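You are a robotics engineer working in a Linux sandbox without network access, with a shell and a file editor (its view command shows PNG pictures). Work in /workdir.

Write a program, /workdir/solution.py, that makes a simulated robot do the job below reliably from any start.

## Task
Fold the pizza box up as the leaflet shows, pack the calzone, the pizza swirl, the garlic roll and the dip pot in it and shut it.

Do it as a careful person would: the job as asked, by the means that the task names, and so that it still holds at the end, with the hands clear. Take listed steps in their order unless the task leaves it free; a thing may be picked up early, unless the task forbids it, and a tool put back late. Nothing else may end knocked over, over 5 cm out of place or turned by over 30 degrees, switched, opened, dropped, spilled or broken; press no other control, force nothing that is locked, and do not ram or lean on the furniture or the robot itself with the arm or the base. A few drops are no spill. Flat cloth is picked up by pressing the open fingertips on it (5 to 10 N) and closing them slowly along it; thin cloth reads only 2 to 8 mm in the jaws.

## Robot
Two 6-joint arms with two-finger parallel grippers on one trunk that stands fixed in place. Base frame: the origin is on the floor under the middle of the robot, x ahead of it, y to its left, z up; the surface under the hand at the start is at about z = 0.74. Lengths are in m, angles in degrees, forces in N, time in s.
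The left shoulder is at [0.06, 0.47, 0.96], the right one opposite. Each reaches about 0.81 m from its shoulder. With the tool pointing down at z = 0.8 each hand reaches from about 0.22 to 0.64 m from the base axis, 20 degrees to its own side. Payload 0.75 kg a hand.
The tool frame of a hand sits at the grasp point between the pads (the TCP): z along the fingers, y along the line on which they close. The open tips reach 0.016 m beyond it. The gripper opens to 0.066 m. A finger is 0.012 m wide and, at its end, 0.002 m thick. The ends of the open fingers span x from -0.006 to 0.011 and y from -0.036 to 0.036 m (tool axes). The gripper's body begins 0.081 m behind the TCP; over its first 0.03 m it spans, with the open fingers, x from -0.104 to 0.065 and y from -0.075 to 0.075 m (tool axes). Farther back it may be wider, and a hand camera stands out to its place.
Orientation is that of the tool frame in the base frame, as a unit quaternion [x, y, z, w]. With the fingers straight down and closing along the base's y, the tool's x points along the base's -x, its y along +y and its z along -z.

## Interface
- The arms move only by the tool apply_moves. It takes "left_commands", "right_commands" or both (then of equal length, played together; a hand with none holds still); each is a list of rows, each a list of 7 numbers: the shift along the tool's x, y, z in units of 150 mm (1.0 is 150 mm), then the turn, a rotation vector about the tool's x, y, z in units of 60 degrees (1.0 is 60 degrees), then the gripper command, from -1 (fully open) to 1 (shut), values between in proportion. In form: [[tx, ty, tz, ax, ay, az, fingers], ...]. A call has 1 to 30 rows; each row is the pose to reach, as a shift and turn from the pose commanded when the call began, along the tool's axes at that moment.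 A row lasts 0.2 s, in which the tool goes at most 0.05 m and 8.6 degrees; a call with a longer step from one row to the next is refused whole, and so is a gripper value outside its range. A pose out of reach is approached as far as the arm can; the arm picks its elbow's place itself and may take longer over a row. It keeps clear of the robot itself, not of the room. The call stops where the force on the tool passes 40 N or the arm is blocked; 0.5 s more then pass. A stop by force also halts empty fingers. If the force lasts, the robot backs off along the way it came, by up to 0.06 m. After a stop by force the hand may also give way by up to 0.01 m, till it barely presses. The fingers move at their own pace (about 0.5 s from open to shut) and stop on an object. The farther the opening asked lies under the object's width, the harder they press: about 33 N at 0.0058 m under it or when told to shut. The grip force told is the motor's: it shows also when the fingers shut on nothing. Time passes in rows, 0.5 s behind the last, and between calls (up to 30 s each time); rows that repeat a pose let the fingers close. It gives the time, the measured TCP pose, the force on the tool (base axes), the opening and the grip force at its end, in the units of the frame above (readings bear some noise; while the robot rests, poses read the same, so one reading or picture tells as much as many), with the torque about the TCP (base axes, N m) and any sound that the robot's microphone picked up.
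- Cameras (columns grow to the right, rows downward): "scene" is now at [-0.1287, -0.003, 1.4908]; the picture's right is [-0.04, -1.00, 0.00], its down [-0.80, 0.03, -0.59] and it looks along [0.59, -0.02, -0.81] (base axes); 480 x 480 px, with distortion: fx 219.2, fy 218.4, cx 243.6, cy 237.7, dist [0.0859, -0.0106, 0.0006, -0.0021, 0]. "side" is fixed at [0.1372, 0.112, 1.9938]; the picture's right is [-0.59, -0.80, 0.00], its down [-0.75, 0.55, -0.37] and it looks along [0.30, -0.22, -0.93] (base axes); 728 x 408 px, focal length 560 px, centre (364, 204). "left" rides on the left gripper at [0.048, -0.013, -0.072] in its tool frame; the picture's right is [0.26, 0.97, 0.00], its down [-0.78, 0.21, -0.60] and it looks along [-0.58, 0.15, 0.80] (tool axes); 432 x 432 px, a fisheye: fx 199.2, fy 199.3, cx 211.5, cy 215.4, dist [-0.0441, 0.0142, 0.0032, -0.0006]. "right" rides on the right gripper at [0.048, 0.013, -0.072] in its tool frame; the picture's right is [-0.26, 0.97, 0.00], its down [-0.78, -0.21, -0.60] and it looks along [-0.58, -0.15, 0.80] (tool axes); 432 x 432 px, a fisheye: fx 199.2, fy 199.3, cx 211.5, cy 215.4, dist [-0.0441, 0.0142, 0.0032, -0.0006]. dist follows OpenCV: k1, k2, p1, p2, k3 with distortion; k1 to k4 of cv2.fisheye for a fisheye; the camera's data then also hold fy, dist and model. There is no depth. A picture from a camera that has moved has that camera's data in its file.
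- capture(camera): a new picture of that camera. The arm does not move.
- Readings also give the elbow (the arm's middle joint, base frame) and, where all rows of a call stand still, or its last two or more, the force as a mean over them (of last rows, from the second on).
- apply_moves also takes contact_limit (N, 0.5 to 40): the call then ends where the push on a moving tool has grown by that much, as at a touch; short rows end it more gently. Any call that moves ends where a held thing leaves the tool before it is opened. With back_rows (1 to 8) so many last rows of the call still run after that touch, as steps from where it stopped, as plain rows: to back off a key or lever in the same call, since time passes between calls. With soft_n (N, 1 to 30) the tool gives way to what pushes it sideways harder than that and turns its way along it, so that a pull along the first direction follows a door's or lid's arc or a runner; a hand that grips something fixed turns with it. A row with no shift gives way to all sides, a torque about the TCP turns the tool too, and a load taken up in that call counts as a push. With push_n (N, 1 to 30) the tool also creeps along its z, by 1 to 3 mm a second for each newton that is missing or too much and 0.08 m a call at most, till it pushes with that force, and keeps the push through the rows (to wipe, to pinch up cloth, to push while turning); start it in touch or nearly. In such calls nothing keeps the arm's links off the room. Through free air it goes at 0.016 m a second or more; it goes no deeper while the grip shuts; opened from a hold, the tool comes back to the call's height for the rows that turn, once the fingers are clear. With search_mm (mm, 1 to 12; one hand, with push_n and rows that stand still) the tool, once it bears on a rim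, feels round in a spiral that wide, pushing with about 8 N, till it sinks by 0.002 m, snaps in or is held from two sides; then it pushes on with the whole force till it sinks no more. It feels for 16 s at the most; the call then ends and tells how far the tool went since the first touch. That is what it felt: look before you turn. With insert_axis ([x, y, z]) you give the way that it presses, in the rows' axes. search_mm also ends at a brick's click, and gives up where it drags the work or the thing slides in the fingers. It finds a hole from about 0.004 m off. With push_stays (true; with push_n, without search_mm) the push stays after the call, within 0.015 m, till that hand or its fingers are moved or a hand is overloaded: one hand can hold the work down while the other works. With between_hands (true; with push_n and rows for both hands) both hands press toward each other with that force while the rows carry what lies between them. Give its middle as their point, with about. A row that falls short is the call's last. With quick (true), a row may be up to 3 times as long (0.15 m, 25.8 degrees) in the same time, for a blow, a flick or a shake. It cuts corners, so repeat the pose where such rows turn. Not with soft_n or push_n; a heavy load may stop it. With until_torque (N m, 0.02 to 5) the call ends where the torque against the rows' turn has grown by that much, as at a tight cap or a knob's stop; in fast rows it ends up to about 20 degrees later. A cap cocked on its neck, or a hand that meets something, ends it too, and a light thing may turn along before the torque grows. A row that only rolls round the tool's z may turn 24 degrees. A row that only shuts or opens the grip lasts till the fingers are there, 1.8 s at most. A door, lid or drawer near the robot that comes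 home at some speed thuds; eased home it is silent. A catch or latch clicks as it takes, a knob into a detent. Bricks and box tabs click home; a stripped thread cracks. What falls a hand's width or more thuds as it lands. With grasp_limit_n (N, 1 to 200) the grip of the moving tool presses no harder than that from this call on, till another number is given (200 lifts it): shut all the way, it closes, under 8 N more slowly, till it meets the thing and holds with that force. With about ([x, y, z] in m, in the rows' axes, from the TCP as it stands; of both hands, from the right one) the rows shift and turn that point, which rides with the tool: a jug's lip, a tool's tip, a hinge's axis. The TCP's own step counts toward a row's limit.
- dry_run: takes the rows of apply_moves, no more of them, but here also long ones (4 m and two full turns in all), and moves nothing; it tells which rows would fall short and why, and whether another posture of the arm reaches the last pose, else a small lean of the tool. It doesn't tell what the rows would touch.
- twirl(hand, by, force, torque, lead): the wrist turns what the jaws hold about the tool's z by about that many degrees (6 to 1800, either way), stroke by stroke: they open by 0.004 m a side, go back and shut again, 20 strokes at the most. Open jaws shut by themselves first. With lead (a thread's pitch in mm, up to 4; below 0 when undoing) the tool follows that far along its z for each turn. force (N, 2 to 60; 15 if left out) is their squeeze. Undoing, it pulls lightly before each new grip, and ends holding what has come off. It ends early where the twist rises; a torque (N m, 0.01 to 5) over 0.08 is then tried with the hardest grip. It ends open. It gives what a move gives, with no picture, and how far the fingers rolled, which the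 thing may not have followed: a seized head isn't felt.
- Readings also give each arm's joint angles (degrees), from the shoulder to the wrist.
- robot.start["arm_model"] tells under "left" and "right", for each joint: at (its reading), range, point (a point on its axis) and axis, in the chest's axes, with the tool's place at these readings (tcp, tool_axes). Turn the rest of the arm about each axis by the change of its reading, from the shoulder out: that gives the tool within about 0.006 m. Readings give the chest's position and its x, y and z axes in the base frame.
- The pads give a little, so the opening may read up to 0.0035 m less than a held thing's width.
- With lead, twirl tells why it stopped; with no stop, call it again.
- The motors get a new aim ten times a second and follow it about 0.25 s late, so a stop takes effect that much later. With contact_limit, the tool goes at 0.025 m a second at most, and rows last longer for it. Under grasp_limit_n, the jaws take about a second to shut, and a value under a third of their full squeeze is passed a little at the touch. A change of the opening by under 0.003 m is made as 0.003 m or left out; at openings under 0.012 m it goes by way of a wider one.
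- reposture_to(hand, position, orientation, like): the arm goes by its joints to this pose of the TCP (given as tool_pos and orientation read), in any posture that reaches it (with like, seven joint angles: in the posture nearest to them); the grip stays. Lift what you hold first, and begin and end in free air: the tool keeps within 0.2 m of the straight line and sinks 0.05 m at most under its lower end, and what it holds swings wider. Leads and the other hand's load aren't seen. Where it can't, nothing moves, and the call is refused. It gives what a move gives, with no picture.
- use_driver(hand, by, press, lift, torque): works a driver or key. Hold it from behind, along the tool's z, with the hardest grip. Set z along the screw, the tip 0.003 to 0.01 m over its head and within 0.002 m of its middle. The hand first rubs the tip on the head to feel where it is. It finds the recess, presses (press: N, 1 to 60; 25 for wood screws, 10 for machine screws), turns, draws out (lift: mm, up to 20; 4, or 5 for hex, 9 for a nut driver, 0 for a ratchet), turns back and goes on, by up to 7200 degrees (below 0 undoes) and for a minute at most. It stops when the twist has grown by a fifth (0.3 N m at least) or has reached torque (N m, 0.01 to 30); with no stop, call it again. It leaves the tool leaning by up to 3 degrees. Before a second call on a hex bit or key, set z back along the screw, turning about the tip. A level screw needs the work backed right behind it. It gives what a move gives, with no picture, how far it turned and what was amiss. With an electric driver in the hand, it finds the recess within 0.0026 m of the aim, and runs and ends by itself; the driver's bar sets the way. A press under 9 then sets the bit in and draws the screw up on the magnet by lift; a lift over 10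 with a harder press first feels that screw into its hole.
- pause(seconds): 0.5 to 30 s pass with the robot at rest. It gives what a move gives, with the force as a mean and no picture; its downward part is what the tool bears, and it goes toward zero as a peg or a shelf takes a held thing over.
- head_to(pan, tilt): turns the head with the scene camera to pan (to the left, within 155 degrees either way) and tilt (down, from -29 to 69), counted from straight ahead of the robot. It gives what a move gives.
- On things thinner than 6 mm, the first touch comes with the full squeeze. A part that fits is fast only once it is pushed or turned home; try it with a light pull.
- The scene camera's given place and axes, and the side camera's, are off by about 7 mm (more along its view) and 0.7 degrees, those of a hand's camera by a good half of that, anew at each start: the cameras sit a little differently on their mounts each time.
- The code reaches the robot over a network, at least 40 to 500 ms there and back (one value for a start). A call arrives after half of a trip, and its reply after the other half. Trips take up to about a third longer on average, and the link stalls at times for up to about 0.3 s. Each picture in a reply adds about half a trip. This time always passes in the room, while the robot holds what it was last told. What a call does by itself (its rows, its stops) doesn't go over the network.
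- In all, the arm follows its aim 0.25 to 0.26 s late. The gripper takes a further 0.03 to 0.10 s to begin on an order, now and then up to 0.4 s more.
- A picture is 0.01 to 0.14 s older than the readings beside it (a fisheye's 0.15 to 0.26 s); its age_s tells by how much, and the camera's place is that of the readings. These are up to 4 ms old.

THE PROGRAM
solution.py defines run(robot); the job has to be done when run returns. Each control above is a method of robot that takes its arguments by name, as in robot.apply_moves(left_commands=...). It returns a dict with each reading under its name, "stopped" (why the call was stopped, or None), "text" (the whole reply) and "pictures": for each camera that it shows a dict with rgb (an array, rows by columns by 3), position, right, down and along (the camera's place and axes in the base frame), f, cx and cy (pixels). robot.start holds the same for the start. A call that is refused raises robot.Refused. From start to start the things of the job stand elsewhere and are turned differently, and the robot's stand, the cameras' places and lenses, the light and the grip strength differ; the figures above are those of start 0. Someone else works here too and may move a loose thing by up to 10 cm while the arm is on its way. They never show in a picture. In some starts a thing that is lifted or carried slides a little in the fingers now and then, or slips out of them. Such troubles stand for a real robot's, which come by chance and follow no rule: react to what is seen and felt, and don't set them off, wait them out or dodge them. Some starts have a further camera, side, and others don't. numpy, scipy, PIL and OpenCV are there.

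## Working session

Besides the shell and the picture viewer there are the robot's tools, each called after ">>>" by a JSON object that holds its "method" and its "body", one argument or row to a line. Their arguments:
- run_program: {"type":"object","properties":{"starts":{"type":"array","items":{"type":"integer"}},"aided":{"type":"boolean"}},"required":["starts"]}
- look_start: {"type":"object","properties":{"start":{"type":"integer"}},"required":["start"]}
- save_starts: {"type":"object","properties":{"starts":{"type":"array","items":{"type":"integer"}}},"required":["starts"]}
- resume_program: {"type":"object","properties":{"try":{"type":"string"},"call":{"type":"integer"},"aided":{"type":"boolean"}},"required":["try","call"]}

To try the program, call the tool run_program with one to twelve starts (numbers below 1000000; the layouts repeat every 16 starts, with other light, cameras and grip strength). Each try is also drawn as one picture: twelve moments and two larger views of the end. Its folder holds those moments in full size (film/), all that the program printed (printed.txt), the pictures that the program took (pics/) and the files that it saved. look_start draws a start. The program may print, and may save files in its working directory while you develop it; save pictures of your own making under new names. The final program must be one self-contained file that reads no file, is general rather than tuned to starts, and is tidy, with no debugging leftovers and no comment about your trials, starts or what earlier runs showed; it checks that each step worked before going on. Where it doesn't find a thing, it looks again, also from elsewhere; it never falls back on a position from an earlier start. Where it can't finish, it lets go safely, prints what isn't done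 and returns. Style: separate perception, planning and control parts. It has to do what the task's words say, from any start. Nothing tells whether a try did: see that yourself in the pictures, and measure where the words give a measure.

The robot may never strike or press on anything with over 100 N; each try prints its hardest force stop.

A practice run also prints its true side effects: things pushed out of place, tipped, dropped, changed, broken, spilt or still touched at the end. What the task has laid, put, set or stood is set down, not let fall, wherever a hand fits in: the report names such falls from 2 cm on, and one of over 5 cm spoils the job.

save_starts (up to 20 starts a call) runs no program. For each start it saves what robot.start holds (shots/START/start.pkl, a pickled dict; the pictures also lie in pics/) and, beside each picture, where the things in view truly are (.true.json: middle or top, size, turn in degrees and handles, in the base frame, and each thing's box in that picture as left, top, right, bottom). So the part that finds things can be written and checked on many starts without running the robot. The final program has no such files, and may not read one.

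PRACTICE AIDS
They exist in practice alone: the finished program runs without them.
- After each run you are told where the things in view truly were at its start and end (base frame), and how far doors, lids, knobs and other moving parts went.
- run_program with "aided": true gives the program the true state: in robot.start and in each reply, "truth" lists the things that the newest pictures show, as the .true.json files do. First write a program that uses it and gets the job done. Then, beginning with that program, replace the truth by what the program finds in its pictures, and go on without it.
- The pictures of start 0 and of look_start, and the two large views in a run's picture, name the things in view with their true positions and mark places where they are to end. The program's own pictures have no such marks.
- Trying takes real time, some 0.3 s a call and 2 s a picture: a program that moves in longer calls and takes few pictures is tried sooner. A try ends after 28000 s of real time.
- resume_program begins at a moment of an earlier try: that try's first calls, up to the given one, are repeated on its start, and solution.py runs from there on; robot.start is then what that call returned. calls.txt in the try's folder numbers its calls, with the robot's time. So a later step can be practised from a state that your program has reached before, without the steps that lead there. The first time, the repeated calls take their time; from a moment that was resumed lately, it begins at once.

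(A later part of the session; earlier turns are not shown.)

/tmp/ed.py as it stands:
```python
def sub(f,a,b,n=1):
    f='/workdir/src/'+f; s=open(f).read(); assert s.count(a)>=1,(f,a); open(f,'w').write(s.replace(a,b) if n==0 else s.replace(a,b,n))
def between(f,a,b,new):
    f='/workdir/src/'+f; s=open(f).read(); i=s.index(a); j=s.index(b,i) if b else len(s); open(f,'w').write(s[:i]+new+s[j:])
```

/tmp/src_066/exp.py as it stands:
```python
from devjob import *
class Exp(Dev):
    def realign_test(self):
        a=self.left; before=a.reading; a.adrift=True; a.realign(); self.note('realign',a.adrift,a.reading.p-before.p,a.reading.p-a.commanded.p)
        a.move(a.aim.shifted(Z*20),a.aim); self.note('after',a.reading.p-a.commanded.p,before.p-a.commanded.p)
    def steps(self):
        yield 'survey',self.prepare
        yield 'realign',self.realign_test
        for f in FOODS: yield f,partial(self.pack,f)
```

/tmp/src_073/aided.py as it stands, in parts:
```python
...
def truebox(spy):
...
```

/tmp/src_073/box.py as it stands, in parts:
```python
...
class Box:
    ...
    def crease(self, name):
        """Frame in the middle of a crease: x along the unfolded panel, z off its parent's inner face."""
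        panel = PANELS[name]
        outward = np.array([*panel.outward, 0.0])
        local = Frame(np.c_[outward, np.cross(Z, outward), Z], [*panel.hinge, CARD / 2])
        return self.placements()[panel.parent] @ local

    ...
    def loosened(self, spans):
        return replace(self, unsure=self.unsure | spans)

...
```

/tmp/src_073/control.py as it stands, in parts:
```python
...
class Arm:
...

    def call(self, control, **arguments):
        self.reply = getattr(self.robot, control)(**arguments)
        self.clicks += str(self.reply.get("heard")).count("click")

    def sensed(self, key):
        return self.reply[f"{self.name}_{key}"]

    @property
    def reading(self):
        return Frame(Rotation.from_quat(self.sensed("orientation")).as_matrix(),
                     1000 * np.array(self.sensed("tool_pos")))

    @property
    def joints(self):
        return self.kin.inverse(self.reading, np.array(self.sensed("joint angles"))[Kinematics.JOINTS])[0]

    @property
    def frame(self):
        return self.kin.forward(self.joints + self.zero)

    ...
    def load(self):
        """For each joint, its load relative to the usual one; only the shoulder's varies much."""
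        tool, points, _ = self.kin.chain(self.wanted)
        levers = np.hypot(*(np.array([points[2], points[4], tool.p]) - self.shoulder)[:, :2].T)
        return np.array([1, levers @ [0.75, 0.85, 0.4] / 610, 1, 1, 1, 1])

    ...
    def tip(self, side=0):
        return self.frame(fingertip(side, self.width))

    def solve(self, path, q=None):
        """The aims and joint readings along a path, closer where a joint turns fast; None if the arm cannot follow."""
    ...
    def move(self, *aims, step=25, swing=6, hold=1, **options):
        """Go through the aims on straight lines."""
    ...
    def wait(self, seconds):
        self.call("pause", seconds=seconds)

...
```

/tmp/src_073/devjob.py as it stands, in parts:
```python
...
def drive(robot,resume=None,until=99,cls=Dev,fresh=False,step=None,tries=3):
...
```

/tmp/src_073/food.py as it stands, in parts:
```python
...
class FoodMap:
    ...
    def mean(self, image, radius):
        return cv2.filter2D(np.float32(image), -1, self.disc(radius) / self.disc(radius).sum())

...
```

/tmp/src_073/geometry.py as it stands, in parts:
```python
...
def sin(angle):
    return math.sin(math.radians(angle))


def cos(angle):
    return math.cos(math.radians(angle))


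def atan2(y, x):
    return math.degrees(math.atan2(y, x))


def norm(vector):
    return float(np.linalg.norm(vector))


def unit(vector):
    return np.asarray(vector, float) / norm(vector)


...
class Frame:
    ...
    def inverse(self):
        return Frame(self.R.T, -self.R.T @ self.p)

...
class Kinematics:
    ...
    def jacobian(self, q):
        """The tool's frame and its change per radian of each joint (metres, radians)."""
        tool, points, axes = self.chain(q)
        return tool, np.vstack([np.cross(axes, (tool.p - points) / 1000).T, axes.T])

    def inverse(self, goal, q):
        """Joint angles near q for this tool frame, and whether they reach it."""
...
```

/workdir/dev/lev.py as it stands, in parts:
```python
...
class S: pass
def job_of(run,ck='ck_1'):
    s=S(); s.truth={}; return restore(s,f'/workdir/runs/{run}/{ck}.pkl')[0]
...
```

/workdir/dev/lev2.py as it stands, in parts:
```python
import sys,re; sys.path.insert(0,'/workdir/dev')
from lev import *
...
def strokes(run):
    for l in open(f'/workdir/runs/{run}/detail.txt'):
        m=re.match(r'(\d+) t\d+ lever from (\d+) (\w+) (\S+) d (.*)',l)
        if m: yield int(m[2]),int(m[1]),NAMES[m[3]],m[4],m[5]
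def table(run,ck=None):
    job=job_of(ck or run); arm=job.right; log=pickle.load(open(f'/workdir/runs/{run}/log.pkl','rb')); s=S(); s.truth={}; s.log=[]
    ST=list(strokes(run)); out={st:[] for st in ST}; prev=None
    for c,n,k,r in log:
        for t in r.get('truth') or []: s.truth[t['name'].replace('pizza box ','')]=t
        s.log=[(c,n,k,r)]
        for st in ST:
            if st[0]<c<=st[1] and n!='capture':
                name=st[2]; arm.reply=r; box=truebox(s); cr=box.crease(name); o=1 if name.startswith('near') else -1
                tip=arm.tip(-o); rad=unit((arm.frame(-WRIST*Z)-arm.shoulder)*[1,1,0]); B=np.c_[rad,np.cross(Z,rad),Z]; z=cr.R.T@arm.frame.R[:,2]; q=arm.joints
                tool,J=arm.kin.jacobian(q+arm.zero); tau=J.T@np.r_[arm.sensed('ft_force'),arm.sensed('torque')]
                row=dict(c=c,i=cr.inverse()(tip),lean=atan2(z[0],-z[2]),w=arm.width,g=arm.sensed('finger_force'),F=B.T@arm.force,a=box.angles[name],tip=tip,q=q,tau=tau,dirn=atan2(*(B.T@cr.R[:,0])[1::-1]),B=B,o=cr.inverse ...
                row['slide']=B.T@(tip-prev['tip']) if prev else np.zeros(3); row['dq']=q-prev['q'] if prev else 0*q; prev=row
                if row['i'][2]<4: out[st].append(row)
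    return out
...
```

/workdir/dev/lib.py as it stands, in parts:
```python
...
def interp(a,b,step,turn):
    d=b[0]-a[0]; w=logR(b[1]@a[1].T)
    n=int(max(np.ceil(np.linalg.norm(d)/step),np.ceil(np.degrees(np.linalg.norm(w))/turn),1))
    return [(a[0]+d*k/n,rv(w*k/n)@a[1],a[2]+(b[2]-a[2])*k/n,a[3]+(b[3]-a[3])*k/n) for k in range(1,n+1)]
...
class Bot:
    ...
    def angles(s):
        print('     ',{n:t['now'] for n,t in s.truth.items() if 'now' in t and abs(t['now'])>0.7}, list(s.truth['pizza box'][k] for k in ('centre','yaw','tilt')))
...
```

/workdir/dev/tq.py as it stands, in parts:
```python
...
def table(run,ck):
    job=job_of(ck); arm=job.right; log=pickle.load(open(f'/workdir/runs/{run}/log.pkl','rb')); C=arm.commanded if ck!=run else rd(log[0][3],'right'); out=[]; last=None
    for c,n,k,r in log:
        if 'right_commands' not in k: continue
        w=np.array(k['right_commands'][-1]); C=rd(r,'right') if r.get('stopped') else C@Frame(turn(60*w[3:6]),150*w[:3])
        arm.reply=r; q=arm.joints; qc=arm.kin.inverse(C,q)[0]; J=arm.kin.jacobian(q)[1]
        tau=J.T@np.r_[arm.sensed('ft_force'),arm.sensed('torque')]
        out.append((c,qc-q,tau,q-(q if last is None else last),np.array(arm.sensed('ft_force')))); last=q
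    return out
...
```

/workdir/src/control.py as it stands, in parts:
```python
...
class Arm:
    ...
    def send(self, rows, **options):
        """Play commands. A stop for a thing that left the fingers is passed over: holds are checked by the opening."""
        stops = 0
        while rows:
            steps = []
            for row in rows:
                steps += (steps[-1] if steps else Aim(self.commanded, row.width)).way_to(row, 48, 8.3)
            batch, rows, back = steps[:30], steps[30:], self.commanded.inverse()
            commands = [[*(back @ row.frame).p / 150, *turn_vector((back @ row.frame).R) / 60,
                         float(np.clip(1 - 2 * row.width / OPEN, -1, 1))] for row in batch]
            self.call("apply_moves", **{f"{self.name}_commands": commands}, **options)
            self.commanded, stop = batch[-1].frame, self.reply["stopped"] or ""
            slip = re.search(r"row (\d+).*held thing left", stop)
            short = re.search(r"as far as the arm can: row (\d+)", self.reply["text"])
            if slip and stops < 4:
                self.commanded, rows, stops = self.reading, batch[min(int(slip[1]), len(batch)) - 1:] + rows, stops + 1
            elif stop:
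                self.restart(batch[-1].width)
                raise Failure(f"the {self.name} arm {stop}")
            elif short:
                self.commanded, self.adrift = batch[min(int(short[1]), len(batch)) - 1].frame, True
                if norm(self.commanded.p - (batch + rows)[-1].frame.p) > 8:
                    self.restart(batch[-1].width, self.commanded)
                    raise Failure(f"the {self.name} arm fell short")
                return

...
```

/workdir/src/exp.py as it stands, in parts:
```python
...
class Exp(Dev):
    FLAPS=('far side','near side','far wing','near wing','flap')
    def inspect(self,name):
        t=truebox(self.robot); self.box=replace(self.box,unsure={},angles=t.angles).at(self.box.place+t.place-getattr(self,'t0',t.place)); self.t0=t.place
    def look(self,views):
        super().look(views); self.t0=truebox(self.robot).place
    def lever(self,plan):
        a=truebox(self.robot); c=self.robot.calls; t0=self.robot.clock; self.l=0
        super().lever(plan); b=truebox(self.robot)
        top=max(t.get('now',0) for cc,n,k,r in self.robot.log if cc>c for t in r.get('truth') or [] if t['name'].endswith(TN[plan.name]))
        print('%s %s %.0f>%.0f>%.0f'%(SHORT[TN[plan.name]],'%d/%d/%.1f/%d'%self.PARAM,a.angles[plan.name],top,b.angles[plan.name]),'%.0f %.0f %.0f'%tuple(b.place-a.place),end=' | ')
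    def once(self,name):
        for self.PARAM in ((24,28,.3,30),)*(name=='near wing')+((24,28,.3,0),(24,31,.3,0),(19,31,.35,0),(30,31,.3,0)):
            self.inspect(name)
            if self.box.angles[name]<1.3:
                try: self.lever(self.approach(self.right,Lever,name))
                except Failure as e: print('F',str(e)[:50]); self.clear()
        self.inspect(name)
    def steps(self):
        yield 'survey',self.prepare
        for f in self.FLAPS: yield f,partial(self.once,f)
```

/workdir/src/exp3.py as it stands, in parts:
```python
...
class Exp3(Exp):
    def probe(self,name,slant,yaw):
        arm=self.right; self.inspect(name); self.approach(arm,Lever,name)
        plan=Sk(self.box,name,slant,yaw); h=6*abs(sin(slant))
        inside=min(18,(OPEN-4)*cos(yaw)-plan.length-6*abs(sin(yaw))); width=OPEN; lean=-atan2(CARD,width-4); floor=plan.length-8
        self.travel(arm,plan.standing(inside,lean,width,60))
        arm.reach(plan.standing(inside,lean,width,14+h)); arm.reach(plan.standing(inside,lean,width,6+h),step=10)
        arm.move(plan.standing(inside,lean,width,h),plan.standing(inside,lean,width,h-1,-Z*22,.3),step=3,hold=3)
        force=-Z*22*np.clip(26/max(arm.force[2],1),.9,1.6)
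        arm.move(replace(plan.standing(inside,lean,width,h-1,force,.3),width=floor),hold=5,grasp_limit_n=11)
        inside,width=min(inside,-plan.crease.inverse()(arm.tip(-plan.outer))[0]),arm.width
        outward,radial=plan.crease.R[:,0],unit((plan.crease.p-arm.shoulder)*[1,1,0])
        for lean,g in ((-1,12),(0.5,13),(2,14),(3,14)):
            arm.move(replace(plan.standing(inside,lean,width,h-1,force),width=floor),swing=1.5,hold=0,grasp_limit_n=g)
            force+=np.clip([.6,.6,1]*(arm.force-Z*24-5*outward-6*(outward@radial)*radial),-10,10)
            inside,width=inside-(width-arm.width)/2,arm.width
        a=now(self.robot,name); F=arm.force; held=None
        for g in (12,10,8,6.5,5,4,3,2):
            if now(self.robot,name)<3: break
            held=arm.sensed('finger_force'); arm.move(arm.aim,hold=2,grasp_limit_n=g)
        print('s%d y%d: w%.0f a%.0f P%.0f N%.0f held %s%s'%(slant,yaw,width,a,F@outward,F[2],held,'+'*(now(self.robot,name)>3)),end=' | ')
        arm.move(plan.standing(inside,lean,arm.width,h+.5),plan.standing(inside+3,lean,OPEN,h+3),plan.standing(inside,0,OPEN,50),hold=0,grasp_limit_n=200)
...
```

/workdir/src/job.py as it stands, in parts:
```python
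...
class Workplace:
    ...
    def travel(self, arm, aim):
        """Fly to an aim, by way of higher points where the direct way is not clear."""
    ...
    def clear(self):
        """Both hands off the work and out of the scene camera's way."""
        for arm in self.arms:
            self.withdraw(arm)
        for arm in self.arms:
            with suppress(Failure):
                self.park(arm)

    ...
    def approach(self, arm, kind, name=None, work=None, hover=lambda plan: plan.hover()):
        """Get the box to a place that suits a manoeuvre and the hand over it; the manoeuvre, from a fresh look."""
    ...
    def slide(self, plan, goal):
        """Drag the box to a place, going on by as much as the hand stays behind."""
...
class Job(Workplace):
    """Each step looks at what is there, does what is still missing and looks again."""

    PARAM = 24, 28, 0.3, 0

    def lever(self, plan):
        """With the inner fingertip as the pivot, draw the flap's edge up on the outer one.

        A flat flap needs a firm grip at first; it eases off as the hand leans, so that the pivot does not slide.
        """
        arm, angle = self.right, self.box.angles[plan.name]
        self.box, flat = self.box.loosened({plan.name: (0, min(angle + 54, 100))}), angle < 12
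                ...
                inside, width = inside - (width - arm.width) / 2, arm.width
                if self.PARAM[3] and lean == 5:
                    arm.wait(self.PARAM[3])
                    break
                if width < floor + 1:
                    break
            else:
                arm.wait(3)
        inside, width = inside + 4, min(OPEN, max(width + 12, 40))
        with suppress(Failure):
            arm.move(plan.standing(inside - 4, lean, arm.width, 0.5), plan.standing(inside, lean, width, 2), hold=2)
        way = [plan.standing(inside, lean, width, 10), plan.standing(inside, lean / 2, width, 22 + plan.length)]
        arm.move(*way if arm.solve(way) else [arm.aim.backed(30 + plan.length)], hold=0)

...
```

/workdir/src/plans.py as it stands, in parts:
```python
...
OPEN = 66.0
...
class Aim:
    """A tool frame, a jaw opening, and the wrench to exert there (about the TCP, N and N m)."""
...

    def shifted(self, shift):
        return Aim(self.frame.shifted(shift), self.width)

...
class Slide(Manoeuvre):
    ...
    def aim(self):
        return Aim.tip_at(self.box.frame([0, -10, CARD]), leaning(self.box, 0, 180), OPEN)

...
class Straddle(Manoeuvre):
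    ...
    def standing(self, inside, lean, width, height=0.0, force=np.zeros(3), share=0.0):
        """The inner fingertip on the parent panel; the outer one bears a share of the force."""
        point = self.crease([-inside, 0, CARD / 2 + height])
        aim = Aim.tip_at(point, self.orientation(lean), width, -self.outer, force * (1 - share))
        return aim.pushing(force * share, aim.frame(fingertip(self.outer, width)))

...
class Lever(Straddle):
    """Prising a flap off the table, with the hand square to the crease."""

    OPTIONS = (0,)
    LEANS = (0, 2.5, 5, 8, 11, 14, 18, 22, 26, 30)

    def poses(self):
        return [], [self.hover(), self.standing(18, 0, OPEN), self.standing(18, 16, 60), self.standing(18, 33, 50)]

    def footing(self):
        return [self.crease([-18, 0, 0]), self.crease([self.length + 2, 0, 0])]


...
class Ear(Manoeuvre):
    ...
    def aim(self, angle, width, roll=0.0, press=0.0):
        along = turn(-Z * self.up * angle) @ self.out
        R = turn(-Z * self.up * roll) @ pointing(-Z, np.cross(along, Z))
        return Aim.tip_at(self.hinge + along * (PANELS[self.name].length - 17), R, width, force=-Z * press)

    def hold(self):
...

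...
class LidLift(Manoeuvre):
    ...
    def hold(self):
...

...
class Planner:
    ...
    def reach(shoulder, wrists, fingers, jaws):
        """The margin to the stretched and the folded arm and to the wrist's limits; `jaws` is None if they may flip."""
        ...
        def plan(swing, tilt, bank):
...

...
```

```bash
cd /workdir; cat > /tmp/t2.py <<'EOF'
import sys; sys.path.insert(0,'/workdir/dev')
from lev2 import *
run=sys.argv[1]; job=job_of(run); arm=job.right; log=pickle.load(open(f'/workdir/runs/{run}/log.pkl','rb')); s=S(); s.truth={}; s.log=[]
name=sys.argv[4]
for c,n,k,r in log:
    for t in r.get('truth') or []: s.truth[t['name'].replace('pizza box ','')]=t
    s.log=[(c,n,k,r)]
    if int(sys.argv[2])<=c<=int(sys.argv[3]) and n=='apply_moves' and 'right_commands' in k:
        arm.reply=r; box=truebox(s); cr=box.crease(name); o=1 if name.startswith('near') else -1; z=cr.R.T@arm.frame.R[:,2]
        i=cr.inverse()(arm.tip(-o))
        if i[2]<4: print(c,'lim',k.get('grasp_limit_n'),'w%.1f/%.1f'%(arm.width,arm.sensed('finger_force')),'a%.1f'%box.angles[name],'l%.1f s%.1f'%(atan2(z[0],-z[2]),atan2(z[1],-z[2])),'in',i,'F',(cr.R.T@arm.force).round())
EOF
python /tmp/t2.py 075_start0 60 135 'far wing'
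```

```text
76 lim None w66.0/0.0 a0.0 l-0.2 s0.0 in [-121.5  239.4    0.8] F [ 3.  1. 18.]
77 lim None w65.8/0.0 a0.0 l-0.4 s0.9 in [-122.2  235.     0.5] F [-5.  4. 11.]
78 lim None w65.5/0.1 a0.0 l-0.7 s0.9 in [-122.3  234.6    0.7] F [-8.  5. 17.]
79 lim None w66.0/0.1 a0.0 l-0.4 s0.9 in [-122.7  235.6    0.5] F [5. 6. 7.]
91 lim None w65.0/0.0 a0.1 l-2.8 s0.4 in [-21.3  -3.1  -0.4] F [-6.  1. 21.]
92 lim 11 w59.0/9.3 a0.2 l-2.8 s0.5 in [-20.3  -2.9  -0.7] F [-1. -0. 26.]
93 lim 12 w59.0/9.7 a3.1 l-0.7 s1.1 in [-20.3  -2.7  -0.4] F [ 8. -5. 15.]
94 lim 13 w58.5/12.1 a5.5 l0.9 s0.9 in [-20.4  -2.8  -0.6] F [10.  0. 18.]
95 lim 14 w58.5/12.0 a7.7 l2.4 s0.6 in [-20.3  -2.9  -0.6] F [14. -5. 21.]
96 lim 14 w58.5/11.4 a9.2 l3.3 s0.4 in [-20.3  -3.1  -0.8] F [12.  1. 25.]
97 lim 12 w58.5/12.0 a9.2 l3.5 s0.3 in [-20.3  -3.1  -0.9] F [11. -0. 25.]
98 lim 10 w58.3/12.4 a9.3 l3.5 s0.3 in [-20.2  -3.1  -0.9] F [11.  0. 25.]
99 lim 8 w58.5/6.6 a9.3 l3.5 s0.3 in [-20.3  -3.1  -0.8] F [11.  0. 24.]
100 lim 6.5 w58.5/7.2 a9.3 l3.5 s0.3 in [-20.1  -2.1  -0.8] F [10.  1. 24.]
101 lim 5 w58.5/6.7 a9.3 l3.5 s0.3 in [-20.2  -2.2  -0.8] F [10.  1. 24.]
102 lim 4 w58.5/3.6 a9.2 l3.5 s0.3 in [-20.1  -2.2  -0.8] F [11.  1. 24.]
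103 lim 3 w58.5/3.1 a9.2 l3.5 s0.3 in [-20.1  -2.2  -0.8] F [10.  0. 24.]
104 lim 2 w58.5/3.8 a9.2 l3.5 s0.3 in [-20.2  -2.2  -0.8] F [10.  1. 24.]
116 lim None w66.0/0.0 a0.4 l-2.2 s-8.3 in [-19.5  -2.3  -0.2] F [ 4. -3. 18.]
117 lim 11 w57.5/9.0 a0.4 l-2.9 s-6.6 in [-18.9  -2.   -0.8] F [-5. -3. 29.]
118 lim 12 w57.5/9.8 a4.5 l-0.1 s-6.8 in [-19.4  -2.   -0. ] F [ 8. -7. 16.]
119 lim 13 w57.0/12.8 a6.4 l1.1 s-7.0 in [-19.   -2.1  -0.3] F [11. -2. 21.]
120 lim 14 w40.5/3.3 a1.6 l1.4 s-6.7 in [-18.9  -2.4  -0.5] F [-4.  1. 28.]
121 lim 14 w30.5/0.0 a1.6 l1.5 s-6.6 in [-19.3  -2.4  -0.1] F [ 9.  0. 21.]
133 lim None w65.0/0.1 a1.4 l-3.2 s9.5 in [-21.1  -1.    1.3] F [-9.  4. 23.]
134 lim 11 w57.0/9.7 a1.6 l-2.7 s8.9 in [-19.8  -1.1   0. ] F [ 0.  2. 23.]
135 lim 12 w57.0/9.6 a3.8 l-1.2 s8.4 in [-20.1  -1.    0.1] F [ 9. -1. 13.]
```

```bash
cd /workdir; cat > src/exp3.py <<'EOF'
from exp import *
class Exp3(Exp):
    def stroke(self,name,lifts,G,share,pre):
        arm=self.right; self.inspect(name); plan=self.approach(arm,Lever,name); A=lambda: now(self.robot,name)
        inside=min(18,OPEN-3.5-plan.length); width=OPEN; lean0=-atan2(CARD,width-4); floor=plan.length-8; out='%s %s/%d/%.1f: %.1f'%(SHORT[TN[name]],','.join(map(str,pre)),G,share,A())
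        arm.reach(plan.standing(inside,lean0,width,14)); arm.reach(plan.standing(inside,lean0,width,6),step=10)
        arm.move(plan.standing(inside,lean0,width),plan.standing(inside,lean0,width,-1,-Z*22,.3),step=3,hold=3)
        force=-Z*22*np.clip(26/max(arm.force[2],1),.9,1.6); b=truebox(self.robot).place
        outward,radial=plan.crease.R[:,0],unit((plan.crease.p-arm.shoulder)*[1,1,0])
        if pre:
            arm.move(replace(plan.standing(inside,lean0,width,-1,force,.3),width=floor),hold=5,grasp_limit_n=9)
            inside,width=min(inside,-plan.crease.inverse()(arm.tip(-plan.outer))[0]),arm.width
            for l in pre:
                arm.aim=replace(arm.aim,width=floor); arm.move(replace(plan.standing(inside,lean0+l,width,-1,force),width=floor),swing=1,hold=1); out+='>%.1f'%A()
            arm.move(replace(arm.aim,width=min(OPEN,width+4)),hold=3); out+=' rel %.1f'%A()
            arm.move(replace(plan.standing(inside,lean0-.3,width,-1,force,share),width=min(OPEN,width+4)),hold=2); out+=' %.1f'%A()
        arm.move(replace(plan.standing(inside,lean0-.3,width,-1,force,share),width=floor),hold=5,grasp_limit_n=min(G,11)); out+=' grip %.1f'%A()
        inside,width=min(inside,-plan.crease.inverse()(arm.tip(-plan.outer))[0]),arm.width; top=0
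        for lean in lifts:
            arm.aim=replace(arm.aim,width=floor)
            arm.move(replace(plan.standing(inside,lean,width,-1,force),width=floor),swing=1.5,hold=0,grasp_limit_n=min(G,float(np.interp(lean,[0,3,11,18,24,30],[12,G,G,12,8,7]))))
            force+=np.clip([.6,.6,1]*(arm.force-Z*24-6*outward-6*(outward@radial)*radial),-10,10)
            inside,width=inside-(width-arm.width)/2,arm.width; top=max(top,A())
            if width<floor+6: break
        arm.move(plan.standing(inside,lean,arm.width,.5),plan.standing(inside+3,lean,OPEN,3),plan.standing(inside,0,OPEN,60),hold=0,grasp_limit_n=200)
        print(out,'TOP %.0f>%.1f'%(top,A()),'sl%.0f'%norm(truebox(self.robot).place-b))
    def probes(self,name,L):
        for v in L:
            if now(self.robot,name)>2.5: break
            try: self.stroke(name,Lever.LEANS[:8],*v)
            except Failure as e: print(v,'F',str(e)[14:44]); self.clear()
    def steps(self):
        yield 'survey',self.prepare
        yield 'a',partial(self.probes,'far side',[(6,.3,()),(9,.6,()),(9,.3,(1.6,)),(9,.3,(4,1.3)),(14,.3,(4,1.3))])
        yield 'a',partial(self.probes,'near side',[(9,.3,(4,1.3)),(14,.3,(4,1.3)),(14,.6,(4,1.3))])
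        yield 'a',partial(self.probes,'far wing',[(9,.3,(2,)),(9,.3,(4,1.3)),(14,.3,(4,1.3))])
        yield 'a',partial(self.probes,'near wing',[(14,.7,()),(14,.3,(4,1.3)),(9,.3,(4,1.3))])
EOF
```

```text
(no output)
```

>>> {"method": "run_program", "body": {
  "starts": [4,13],
  "aided": true
}}

```text
start 4: the program ran to its end; ended at 743 s after 397 calls; force stops 0; side effects: none; picture: runs/076_start4/film.png
truly, at the start (base frame, m): pizza box middle [0.343, -0.15, 0.741], turned 168.0 degrees; calzone middle [0.36, 0.154, 0.762], turned -87.0 degrees; pizza box inside top [0.342, -0.152, 0.743], turned 168.0 degrees; pizza swirl middle [0.44, 0.15, 0.76], turned -53.0 degrees; garlic roll middle [0.52, 0.145, 0.762], turned -93.0 degrees; dip pot middle [0.598, 0.141, 0.762], turned -83.0 degrees; cooling board middle [0.48, 0.147, 0.745], turned -93.0 degrees; pizza box inner wall middle [0.38, 0.021, 0.741], turned to 0.0 degrees (shut 90.0, open 0.0); folded class t-shirt middle [0.426, 0.373, 0.791], turned -90.0 degrees; pizza box wall top middle [0.374, -0.006, 0.741], turned to -0.0 degrees (shut 90.0, open 0.0); folded class t-shirt middle [0.428, 0.38, 0.771], turned -89.0 degrees; folded class t-shirt middle [0.416, 0.374, 0.75], turned -91.0 degrees; pizza box front wall middle [0.368, -0.032, 0.741], turned to -0.0 degrees (shut 90.0, open 0.0); pizza box right front ear middle [0.256, -0.006, 0.741], turned to -0.0 degrees (shut 90.0, open 0.0); pizza box right side middle [0.23, -0.126, 0.741], turned to 0.0 degrees (shut 90.0, open 0.0); pizza box left front ear middle [0.482, -0.055, 0.741], turned to -0.0 degrees (shut 90.0, open 0.0)
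truly, at the end (base frame, m): pizza box middle [0.416, -0.119, 0.742], turned 161.0 degrees; calzone middle [0.361, 0.158, 0.762], turned -88.0 degrees; pizza box inside top [0.416, -0.12, 0.743], turned 161.0 degrees; pizza swirl middle [0.44, 0.153, 0.76], turned -54.0 degrees; garlic roll middle [0.52, 0.147, 0.762], turned -94.0 degrees; dip pot middle [0.598, 0.142, 0.762], turned -84.0 degrees; folded class t-shirt middle [0.426, 0.373, 0.791], turned -90.0 degrees; pizza box lid flap middle [0.302, -0.446, 0.742], turned to 0.4 degrees (shut 90.0, open 0.0); folded class t-shirt middle [0.428, 0.38, 0.771], turned -89.0 degrees; folded class t-shirt middle [0.416, 0.374, 0.75], turned -91.0 degrees; pizza box left lid wing middle [0.437, -0.379, 0.746], turned to 13.2 degrees (shut 90.0, open 0.0); pizza box lid middle [0.338, -0.342, 0.741], turned to 0.1 degrees (shut 90.0, open 0.0); pizza box right lid wing middle [0.237, -0.31, 0.742], turned to 0.1 degrees (shut 90.0, open 0.0); pizza box back wall middle [0.376, -0.233, 0.742], turned to -0.1 degrees (shut 90.0, open 0.0); pizza box left back ear middle [0.486, -0.27, 0.742], turned to 0.4 degrees (shut 90.0, open 0.0); pizza box right back ear middle [0.268, -0.194, 0.742], turned to 0.2 degrees (shut 90.0, open 0.0)
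truly, parts that move: pizza box inner wall turns from 90 (shut) to 0 (open) degrees: 0 at the start, 0 to 0.3 on the way, 0.3 at the end; pizza box wall top turns from 90 (shut) to 0 (open) degrees: -0 at the start, -0 to 0.4 on the way, 0.4 at the end; pizza box front wall turns from 90 (shut) to 0 (open) degrees: -0 at the start, -0 to 0.6 on the way, 0.6 at the end; pizza box right front ear turns from 90 (shut) to 0 (open) degrees: -0 at the start, -0 to 0.7 on the way, 0.2 at the end; pizza box right side turns from 90 (shut) to 0 (open) degrees: 0 at the start, 0 to 12.7 on the way, 0.5 at the end; pizza box left front ear turns from 90 (shut) to 0 (open) degrees: -0 at the start, -0 to 0.6 on the way, 0.6 at the end; pizza box right back ear turns from 90 (shut) to 0 (open) degrees: 0 at the start, 0 to 0.3 on the way, 0.2 at the end; pizza box back wall turns from 90 (shut) to 0 (open) degrees: -0 at the start, -0.2 to 0.1 on the way, -0.1 at the end
fS /6/0.3: 0.0 grip 0.1 TOP 9>0.2 sl4
fS /9/0.6: 0.2 grip 0.1 TOP 7>0.4 sl1
fS 1.6/9/0.3: 0.4>3.1 rel 1.1 1.1 grip 1.1 TOP 10>0.1 sl0
fS 4,1.3/9/0.3: 0.1>6.4>2.7 rel 1.3 1.3 grip 1.1 TOP 12>0.1 sl3
fS 4,1.3/14/0.3: 0.1>5.8>2.4 rel 1.4 1.3 grip 1.3 TOP 13>0.1 sl5
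nS 4,1.3/9/0.3: 0.4>6.4>3.4 rel 1.1 1.1 grip 0.9 TOP 8>0.1 sl5
nS 4,1.3/14/0.3: 0.1>5.7>2.8 rel 1.2 1.2 grip 1.2 TOP 13>0.2 sl2
nS 4,1.3/14/0.6: 0.2>6.2>3.3 rel 1.1 1.1 grip 1.0 TOP 9>0.3 sl4
fW 2/9/0.3: 0.2>2.3 rel 1.4 1.3 grip 1.3 TOP 16>1.6 sl2
fW 4,1.3/9/0.3: 1.6>3.9>0.3 rel 1.0 1.1 grip 1.1 TOP 10>2.2 sl2
fW 4,1.3/14/0.3: 2.2>7.7>4.0 rel 3.6 3.6 grip 3.5 TOP 37>13.3 sl2
nW /14/0.7: 0.7 grip 0.7 TOP 12>0.2 sl3
nW 4,1.3/14/0.3: 0.2>0.1>-0.1 rel -0.1 -0.1 grip -0.1 TOP 0>-0.0 sl15
nW 4,1.3/9/0.3: -0.0>0.2>-0.0 rel -0.0 -0.1 grip 0.0 TOP 0>0.1 sl13
397 t742 END a  | fW=13 box 416 -119 742 yaw -19 tilt 0
wall 480

start 13: the program ran to its end; ended at 560 s after 332 calls; force stops 1, the hardest at 40 N; side effects: none; picture: runs/076_start13/film.png
truly, at the start (base frame, m): pizza box middle [0.322, -0.173, 0.741], turned 175.0 degrees; calzone middle [0.228, 0.151, 0.762], turned -81.0 degrees; pizza box inside top [0.322, -0.175, 0.743], turned 175.0 degrees; pizza swirl middle [0.307, 0.155, 0.76], turned -47.0 degrees; garlic roll middle [0.387, 0.16, 0.762], turned -87.0 degrees; dip pot middle [0.465, 0.165, 0.762], turned -77.0 degrees; cooling board middle [0.347, 0.158, 0.745], turned -87.0 degrees; folded class t-shirt middle [0.376, 0.373, 0.791], turned -90.0 degrees; pizza box front wall middle [0.333, -0.053, 0.741], turned to -0.0 degrees (shut 90.0, open 0.0); pizza box wall top middle [0.336, -0.025, 0.741], turned to -0.0 degrees (shut 90.0, open 0.0); folded class t-shirt middle [0.378, 0.38, 0.771], turned -89.0 degrees; pizza box inner wall middle [0.338, 0.001, 0.741], turned to 0.0 degrees (shut 90.0, open 0.0); pizza box left side middle [0.437, -0.184, 0.741], turned to 0.0 degrees (shut 90.0, open 0.0); pizza box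 right side middle [0.207, -0.162, 0.741], turned to 0.0 degrees (shut 90.0, open 0.0); folded class t-shirt middle [0.366, 0.374, 0.75], turned -91.0 degrees; pizza box left front ear middle [0.448, -0.062, 0.741], turned to -0.0 degrees (shut 90.0, open 0.0)
truly, at the end (base frame, m): pizza box middle [0.365, -0.103, 0.741], turned 178.0 degrees; calzone middle [0.228, 0.153, 0.762], turned -81.0 degrees; pizza box inside top [0.365, -0.104, 0.743], turned 178.0 degrees; pizza swirl middle [0.308, 0.157, 0.76], turned -47.0 degrees; garlic roll middle [0.387, 0.161, 0.762], turned -87.0 degrees; dip pot middle [0.465, 0.165, 0.762], turned -77.0 degrees; folded class t-shirt middle [0.376, 0.373, 0.791], turned -90.0 degrees; pizza box lid flap middle [0.354, -0.45, 0.742], turned to 0.3 degrees (shut 90.0, open 0.0); folded class t-shirt middle [0.378, 0.38, 0.771], turned -89.0 degrees; folded class t-shirt middle [0.366, 0.374, 0.75], turned -91.0 degrees; pizza box lid middle [0.357, -0.339, 0.742], turned to -0.1 degrees (shut 90.0, open 0.0); pizza box right lid wing middle [0.251, -0.339, 0.742], turned to 0.2 degrees (shut 90.0, open 0.0); pizza box left lid wing middle [0.462, -0.345, 0.746], turned to 13.3 degrees (shut 90.0, open 0.0); pizza box back wall middle [0.361, -0.224, 0.742], turned to 0.1 degrees (shut 90.0, open 0.0); pizza box right back ear middle [0.246, -0.219, 0.742], turned to 0.3 degrees (shut 90.0, open 0.0); pizza box left back ear middle [0.476, -0.227, 0.742], turned to 0.6 degrees (shut 90.0, open 0.0)
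truly, parts that move: pizza box front wall turns from 90 (shut) to 0 (open) degrees: -0 at the start, -0 to 0.4 on the way, 0.4 at the end; pizza box wall top turns from 90 (shut) to 0 (open) degrees: -0 at the start, -0 to 0.2 on the way, 0.2 at the end; pizza box inner wall turns from 90 (shut) to 0 (open) degrees: 0 at the start, 0 to 0.1 on the way, 0.1 at the end; pizza box left side turns from 90 (shut) to 0 (open) degrees: 0 at the start, 0 to 15.1 on the way, 0.6 at the end; pizza box right side turns from 90 (shut) to 0 (open) degrees: 0 at the start, 0 to 15.4 on the way, 0.8 at the end; pizza box left front ear turns from 90 (shut) to 0 (open) degrees: -0 at the start, -0 to 0.8 on the way, 0.3 at the end; pizza box right front ear turns from 90 (shut) to 0 (open) degrees: -0 at the start, -0 to 0.2 on the way, 0.1 at the end; pizza box lid flap turns from 90 (shut) to 0 (open) degrees: 0 at the start, 0 to 0.3 on the way, 0.3 at the end
fS /6/0.3: 0.0 grip 0.0 TOP 8>0.1 sl4
fS /9/0.6: 0.1 grip 0.1 TOP 9>0.2 sl5
fS 1.6/9/0.3: 0.2>2.8 rel 1.4 1.4 grip 1.5 TOP 12>0.1 sl5
fS 4,1.3/9/0.3: 0.1>6.0>2.2 rel 1.2 1.2 grip 1.2 TOP 12>0.1 sl2
fS 4,1.3/14/0.3: 0.1>5.4>1.7 rel 1.3 1.3 grip 1.2 TOP 15>0.1 sl3
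nS 4,1.3/9/0.3: 0.4>6.1>2.5 rel 1.2 1.2 grip 1.3 TOP 10>0.2 sl1
nS 4,1.3/14/0.3: 0.2>5.7>2.7 rel 1.2 1.2 grip 1.1 TOP 12>0.2 sl5
nS 4,1.3/14/0.6: 0.2>5.5>2.4 rel 1.2 1.2 grip 1.2 TOP 15>0.5 sl0
fW 2/9/0.3: 0.2>1.7 rel 1.4 1.4 grip 1.4 TOP 36>13.3 sl3
nW /14/0.7: 0.1 grip 0.1 TOP 11>0.3 sl1
nW 4,1.3/14/0.3: 0.3>0.2>0.0 rel -0.1 -0.1 grip 0.1 TOP 0>0.2 sl11
(9, 0.3, (4, 1.3)) F stopped in row 3 (right hand):
332 t560 END a  | fW=13 box 365 -103 741 yaw -2 tilt 0
wall 382
```

```bash
cd /workdir; cat > /tmp/t3.py <<'EOF'
import sys,glob; sys.path.insert(0,'/workdir/dev')
from lev2 import *
from scipy.optimize import least_squares
D=[];FR=[]
for run in sorted(r.split('/')[-1] for a in('071','072','073','074') for r in glob.glob('/workdir/runs/'+a+'*')):
    job=job_of(run); arm=job.right; log=pickle.load(open(f'/workdir/runs/{run}/log.pkl','rb')); s=S(); s.truth={}; s.log=[]
    ST=list(strokes(run)); prev=None
    for c,n,k,r in log:
        for t in r.get('truth') or []: s.truth[t['name'].replace('pizza box ','')]=t
        s.log=[(c,n,k,r)]
        if n!='apply_moves' or 'right_commands' not in k: continue
        st=[x for x in ST if x[0]<c<=x[1]]
        if not st: prev=None; continue
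        arm.reply=r; q=arm.joints; tool,J=arm.kin.jacobian(q+arm.zero); box=truebox(s); o=1 if st[0][2].startswith('near') else -1; tip=arm.tip(-o)
        arm.wanted=q; tau=J.T@np.r_[arm.sensed('ft_force'),arm.sensed('torque')]
        row=dict(q=q,tip=tip,box=box,J=J,tau=tau,load=arm.load[1],sag=arm.sag.copy(),run=run,c=c,name=st[0][2],B=unit((tip-arm.shoulder)*[1,1,0]))
        if prev:
            row['dq']=q-prev['q']; mv=box.frame(prev['box'].frame.inverse()(prev['tip']))-prev['tip']; row['mv']=mv; row['tm']=tip-prev['tip']
            if tip[2]<TABLE+5.5 and prev['tip'][2]<TABLE+5.5 and arm.force[2]>10 and norm(mv[:2])>3 and norm((row['tm']-mv)[:2])<2.5: D.append(row)
            if tip[2]>TABLE+10: FR.append(row)
        prev=row
pickle.dump((D,FR),open('/tmp/fr.pkl','wb')); print(len(D),len(FR))
for j in range(6):
    R=[r for r in FR if abs(r['dq'][j])>0.8]
    print(j,*['%+d: n%d %.2f+-%.2f'%(sg,len(v),np.mean(v),np.std(v)) for sg in(-1,1) for v in [[r['tau'][j] for r in R if np.sign(r['dq'][j])==sg]]],'model fr %.2f'%(JOINT_STIFFNESS[j]*np.radians(JOINT_FRICTION[j]+.48*(j==1))))
EOF
python /tmp/t3.py
```

```text
204 941
0 -1: n175 0.26+-0.26 +1: n75 -0.38+-0.24 model fr 0.25
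1 -1: n295 1.65+-1.09 +1: n14 -0.50+-1.02 model fr 3.79
2 -1: n206 1.65+-0.70 +1: n93 -2.85+-0.66 model fr 1.91
3 -1: n137 -0.06+-0.13 +1: n236 0.14+-0.12 model fr 0.07
4 -1: n110 -1.06+-1.33 +1: n291 0.05+-0.92 model fr 0.18
5 -1: n235 0.08+-0.03 +1: n106 -0.07+-0.05 model fr 0.05
```

```bash
cd /workdir; cat > /tmp/t4.py <<'EOF'
import sys; sys.path.insert(0,'/workdir/dev')
from lev2 import *
from scipy.optimize import least_squares
D,FR=pickle.load(open('/tmp/fr.pkl','rb'))
D=[r for r in D if min(abs(r['dq'][1:3]))>0.25]
print(len(D),[(a,b,sum(1 for r in D if np.sign(r['dq'][1])==a and np.sign(r['dq'][2])==b)) for a in(-1,1) for b in(-1,1)])
def true(r,p):
    s=np.clip(r['dq']/.15,-1,1); b=-s*[p[5],p[0],p[1],0,0,.07]+[0,p[2],p[3],0,0,0]
    return np.linalg.solve(r['J'].T,r['tau']-b)
def res(p):
    out=[]
    for r in D:
        F=true(r,p); out+=list(F[:2]+p[4]*F[2]*unit(r['mv'][:2]))
    return np.r_[out,p[2]-.5,p[3]+.6]
for p0 in([0,0,0,0,.38,0],[3.8,1.9,.5,-.6,.38,.3]): print(np.sqrt(np.mean(res(np.array(p0))**2)))
f=least_squares(res,[2,2,0,0,.38,.3],loss='soft_l1'); print(f.x.round(2).tolist(),np.sqrt(np.mean(f.fun**2)),np.median(abs(f.fun)))
for r in D[::7]:
    B=np.c_[r['B'],np.cross(Z,r['B']),Z]; F0=np.linalg.solve(r['J'].T,r['tau']); F=true(r,f.x)
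    print(r['name'][:6],'dq',r['dq'][1:3],'read',B.T@F0[:3],'true',B.T@F[:3],'mv',(B.T@r['mv'])[:2],'Tz %.2f'%F[5])
EOF
python /tmp/t4.py
```

```text
136 [(-1, -1, 0), (-1, 1, 58), (1, -1, 78), (1, 1, 0)]
5.2800717329524005
11.288659166144807
[1.14, 0.65, 1.17, 0.65, 0.29, 0.92] 2.3261918023998813 1.16352326754406
near s dq [ 0.8 -1.7] read [-7.6  8.5 25.8] true [-1.9  6.3 25.8] mv [ 1.7 -2.5] Tz -0.26
far si dq [-0.9  1.6] read [ 11.8 -10.8  23.3] true [ 6.1 -8.4 28.3] mv [-2.3  4.2] Tz 0.49
far si dq [-0.7  1.5] read [ 10.  -10.8  23.4] true [ 4.1 -8.4 28.3] mv [-1.7  6. ] Tz 0.13
far si dq [-0.3  0.7] read [ 8.6 -8.4 10.9] true [ 2.5 -6.1 15.7] mv [1.6 9.1] Tz 0.19
far si dq [-0.5  1. ] read [ 9.1 -7.1 11.5] true [-1.1 -4.9 15.6] mv [ 6.  20.7] Tz 0.24
far si dq [-0.4  0.8] read [ 4.1 -8.3 21.7] true [-2.8 -6.1 26.3] mv [ 2.7 18.6] Tz 0.14
far si dq [ 0.7 -1.4] read [-7.9 -8.8 23.1] true [-0.2 -7.2 23.1] mv [ 0.6 12.6] Tz -0.03
far si dq [ 0.7 -1.5] read [-9.4 -9.8 25.9] true [-2.1 -8.  25.9] mv [0.4 3.4] Tz -0.06
far si dq [ 1.2 -2.3] read [ -9.3 -10.3  25.4] true [-1.8 -8.4 25.4] mv [0. 5.] Tz -0.05
far si dq [ 0.8 -1.7] read [-10.3  -8.8  25.1] true [-3.4 -6.9 25.1] mv [1.3 3.4] Tz 0.23
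flap dq [ 0.6 -1.2] read [ -5.3 -10.7  27.4] true [-0.  -7.9 27.4] mv [-0.9  5.3] Tz -0.14
far si dq [-0.8  1.4] read [  7.6 -10.   23.4] true [ 1.5 -7.6 28.2] mv [-0.6  7. ] Tz 0.25
far si dq [-0.4  1. ] read [-1.3 -7.4 21.7] true [-7.7 -5.1 26.4] mv [ 1.9 10.8] Tz 0.22
near s dq [ 0.7 -1.5] read [-8.1  8.8 22.8] true [-2.4  6.4 22.9] mv [ 0.3 -3.7] Tz 0.13
flap dq [ 0.4 -0.7] read [-5.1 -9.4 23.5] true [ 0.1 -6.6 23.5] mv [-1.3  5. ] Tz 0.05
far si dq [-0.8  1.7] read [ 5.  -9.3 21.9] true [-0.2 -6.8 27.3] mv [-0.9  3. ] Tz 0.36
flap dq [ 1.  -1.4] read [ 0.1  2.3 16.1] true [ 4.7  5.9 16. ] mv [-1.2 -2.9] Tz -0.27
near s dq [ 1.2 -2. ] read [-1.2  2.5 21.6] true [ 5.   0.1 21.6] mv [-3.1  1.4] Tz 0.26
near s dq [ 0.5 -0.5] read [ 0.7  7.9 29.3] true [ 7.7  5.6 29.3] mv [-3.1 -3. ] Tz 0.24
near s dq [ 0.6 -1.1] read [-8.5 10.6 27.6] true [-2.3  8.7 27.6] mv [ 2.3 -9.4] Tz -0.09
```

```bash
cd /workdir; cat > /tmp/t5.py <<'EOF'
import sys,glob; sys.path.insert(0,'/workdir/dev')
from lev2 import *
out=[]
for run in sorted(r.split('/')[-1] for a in('071','072','073','074') for r in glob.glob('/workdir/runs/'+a+'*')):
    job=job_of(run); arm=job.right; T=table(run)
    for st,R in T.items():
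        a0,top,a1=map(float,st[3].split('>'))
        if a0>1.3: continue
        for i,r in enumerate(R[:-1]):
            if not(r['g']>5 and 3<r['a']<19 and r['lean']>-1): continue
            n=R[i+1]; 
            if abs(n['lean']-r['lean'])<1 or n['F'][2]<8: continue
            tool,J=arm.kin.jacobian(r['q']+arm.zero); s=np.clip(r['dq']/.15,-1,1)
            W=np.linalg.solve(J.T,r['tau']-(-s*[.5,1.14,.65,0,0,.05]+[0,1.17,.65,0,0,0]))
            d=r['dirn']; o=r['B']@[cos(d),sin(d),0]; al=np.cross(Z,o); t6=W[3:]@tool.R[:,2]*np.sign(tool.R[2,2])
            w=r['w']/1000; Fe=t6/w+W[:3]@al/2
            slant=atan2(tool.R[:,2]@al,-tool.R[2,2])
            out.append((st[2],r['a'],r['g'],W[:3]@o,W[2],W[:3]@al,t6,Fe,slant,r['i'][0],n['a']>r['a'],r['w']-n['w']))
pickle.dump(out,open('/tmp/fe.pkl','wb'))
A=np.array([o[1:] for o in out],float); side=np.array(['side' in o[0] for o in out]); y=A[:,9]
from scipy.optimize import minimize
def fit(cols,names,m):
    X=np.c_[np.ones(m.sum()),np.array(cols).T[m]]; f=minimize(lambda b: np.logaddexp(0,-(2*y[m]-1)*(X@b)).sum(),np.zeros(X.shape[1]))
    se=np.sqrt(np.diag(f.hess_inv)); print('n',m.sum(),'nll %.1f'%f.fun,' '.join('%s %.2f(%.2f)'%x for x in zip(['c']+names,f.x,se)))
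m=(A[:,0]<16)
a,g,P,N,Fa,t6,Fe,sl,ins=A[:,:9].T
fit([a,side],['a','side'],m)
fit([a,side,g,P],['a','side','g','P'],m)
fit([a,side,g,P,abs(Fe)],['a','side','g','P','Fe'],m)
fit([a,side,g,P,abs(Fa),abs(t6)/.06],['a','side','g','P','Fa','t6'],m)
fit([a,side,g,P,abs(Fe),N,abs(sl),ins],['a','side','g','P','Fe','N','slant','ins'],m)
print(np.percentile(abs(Fe),[25,50,75,95]),np.percentile(abs(t6)/.06,[25,50,75,95]),np.percentile(P,[5,25,50,75,95]))
EOF
python /tmp/t5.py
```

```text
n 590 nll 279.1 c 3.78(0.39) a -0.21(0.03) side -1.03(0.23)
n 590 nll 270.1 c 3.04(0.30) a -0.31(0.04) side -1.12(0.15) g 0.09(0.03) P 0.10(0.03)
n 590 nll 266.7 c 3.46(0.57) a -0.30(0.04) side -1.03(0.24) g 0.09(0.04) P 0.10(0.03) Fe -0.10(0.04)
n 590 nll 267.3 c 3.38(0.13) a -0.30(0.12) side -1.01(0.34) g 0.09(0.09) P 0.10(0.03) Fa 0.00(0.08) t6 -0.08(0.05)
n 590 nll 255.2 c 2.31(0.30) a -0.31(0.04) side -0.59(0.29) g 0.12(0.03) P 0.12(0.03) Fe -0.07(0.04) N -0.05(0.02) slant 0.18(0.13) ins -0.11(0.02)
[ 3.3  5.1  7.  10.1] [ 2.8  4.9  7.1 10.5] [-3.8  1.3  6.   8.3 10.4]
```

```bash
cd /workdir; cat > /tmp/e2.py <<'EOF'
exec(open('/tmp/ed.py').read())
between('job.py','    PARAM = 24','        inside, width = inside + 4','''    PARAM = 18, 26, 7, 0.7

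    def lever(self, plan):
        """With the inner fingertip as the pivot, draw the flap's edge up on the outer one.

        A flat flap is first nudged up, as far as its crease's friction keeps it, for a deeper hold. It needs a firm
        grip and an untwisted push; the grip eases off as the hand leans, so that the pivot does not slide.
        """
        arm, angle = self.right, self.box.angles[plan.name]
        self.box, flat = self.box.loosened({plan.name: (0, min(angle + 54, 100))}), angle < 12
        reach = plan.length * cos(angle) + CARD / 2 * sin(angle)
        inside = min(20, OPEN - 3.5 - reach)
        width, floor = min(reach + inside + 5, OPEN), reach - 8 if angle < 24 else 14
        level, grip, press, share = (-atan2(CARD, width), *self.PARAM[:2], 0.3) if flat else (-1.5, 9, 21, 0)
        arm.reach(plan.standing(inside, level, width, 12 + plan.length * sin(angle)))
        arm.reach(plan.standing(inside, level, width, 6), step=10)
        arm.move(plan.standing(inside, level, width), plan.standing(inside, level, width, -1, -Z * 22, share), step=3, hold=3)
        force, twist = -Z * 22 * np.clip(26 / max(arm.force[2], 1), 0.9, 1.6), 0.0
        stance = plan.standing(inside, level, width, -1, force, share)
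        if flat:
            arm.move(replace(stance, width=floor), hold=5, grasp_limit_n=9)
            arm.move(replace(plan.standing(inside, level + 2, arm.width, -1, force), width=floor), swing=1)
            arm.move(replace(arm.aim, width=width), hold=3)
            arm.move(stance, hold=2)
        arm.move(replace(stance, width=floor), hold=5, grasp_limit_n=min(grip, 11))
        inside, width = min(inside, -plan.crease.inverse()(arm.tip(-plan.outer))[0]), arm.width
        push = plan.crease.R[:, 0] * (self.PARAM[2] if flat else 4)
        force -= push / 2
        with suppress(Failure):
            for lean in plan.FINE_LEANS if flat else plan.LEANS:
                arm.move(replace(plan.standing(inside, lean, width, -1, force).twisting(twist), width=floor), swing=2, hold=0,
                         grasp_limit_n=min(grip, float(np.interp(lean, [-1, 2, 5, 13, 18, 24, 30], [11, 14, grip, grip, 12, 8, 7]))))
                force += np.clip([0.6, 0.6, 1] * (arm.contact_force() - push - Z * min(press, np.interp(lean, [11, 30], [press, 18]))), -8, 8)
                twist += self.PARAM[3] * (arm.sensed("torque") @ arm.frame.R[:, 2])
                inside, width = inside - (width - arm.width) / 2, arm.width
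                if width < floor + 1:
                    break
            else:
                arm.wait(3)
''')
sub('plans.py','''    LEANS = (0, 2.5, 5, 8, 11, 14, 18, 22, 26, 30)
''','''    LEANS = (0, 2.5, 5, 8, 11, 14, 18, 22, 26, 30)
    FINE_LEANS = (-1, 0.5, 2, 3.5, 5, 7, 9) + LEANS[4:]
''')
sub('plans.py','''    def shifted(self, shift):
        return Aim(''','''    def twisting(self, torque):
        return replace(self, wrench=self.wrench + np.r_[0, 0, 0, self.frame.R[:, 2] * torque])

    def shifted(self, shift):
        return Aim(''')
sub('control.py','''    @property
    def load(self):''','''    def contact_force(self):
        """The force on the tool after a move, less the pull that the friction of shoulder and elbow adds to the reading."""
        return self.force - 6.5 * np.clip(self.travel[2] / 0.3, -1, 1) * unit((self.aim.frame.p - self.shoulder) * [1, 1, 0])

    @property
    def load(self):''')
sub('exp.py',"'%d/%d/%.1f/%d'%self.PARAM","'%d/%d/%d/%.1f'%self.PARAM")
sub('exp.py',"((24,28,.3,30),)*(name=='near wing')+((24,28,.3,0),(24,31,.3,0),(19,31,.35,0),(30,31,.3,0))","((16,26,7,.7),(20,26,7,.7),(20,29,8,.7),(13,26,7,.7))")
sub('exp.py',"if self.box.angles[name]<1.3:","if self.box.angles[name]<2.5:")
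sub('exp.py',"FLAPS=('far side','near side','far wing','near wing','flap')","FLAPS=('far side','near side','far wing','flap')")
EOF
python /tmp/e2.py; cat > solution.py <<'EOF'
import sys; sys.path.insert(0,'/workdir/src')
from exp import *
def run(robot): drive(robot,cls=Exp,tries=1)
EOF
```

```text
(no output)
```

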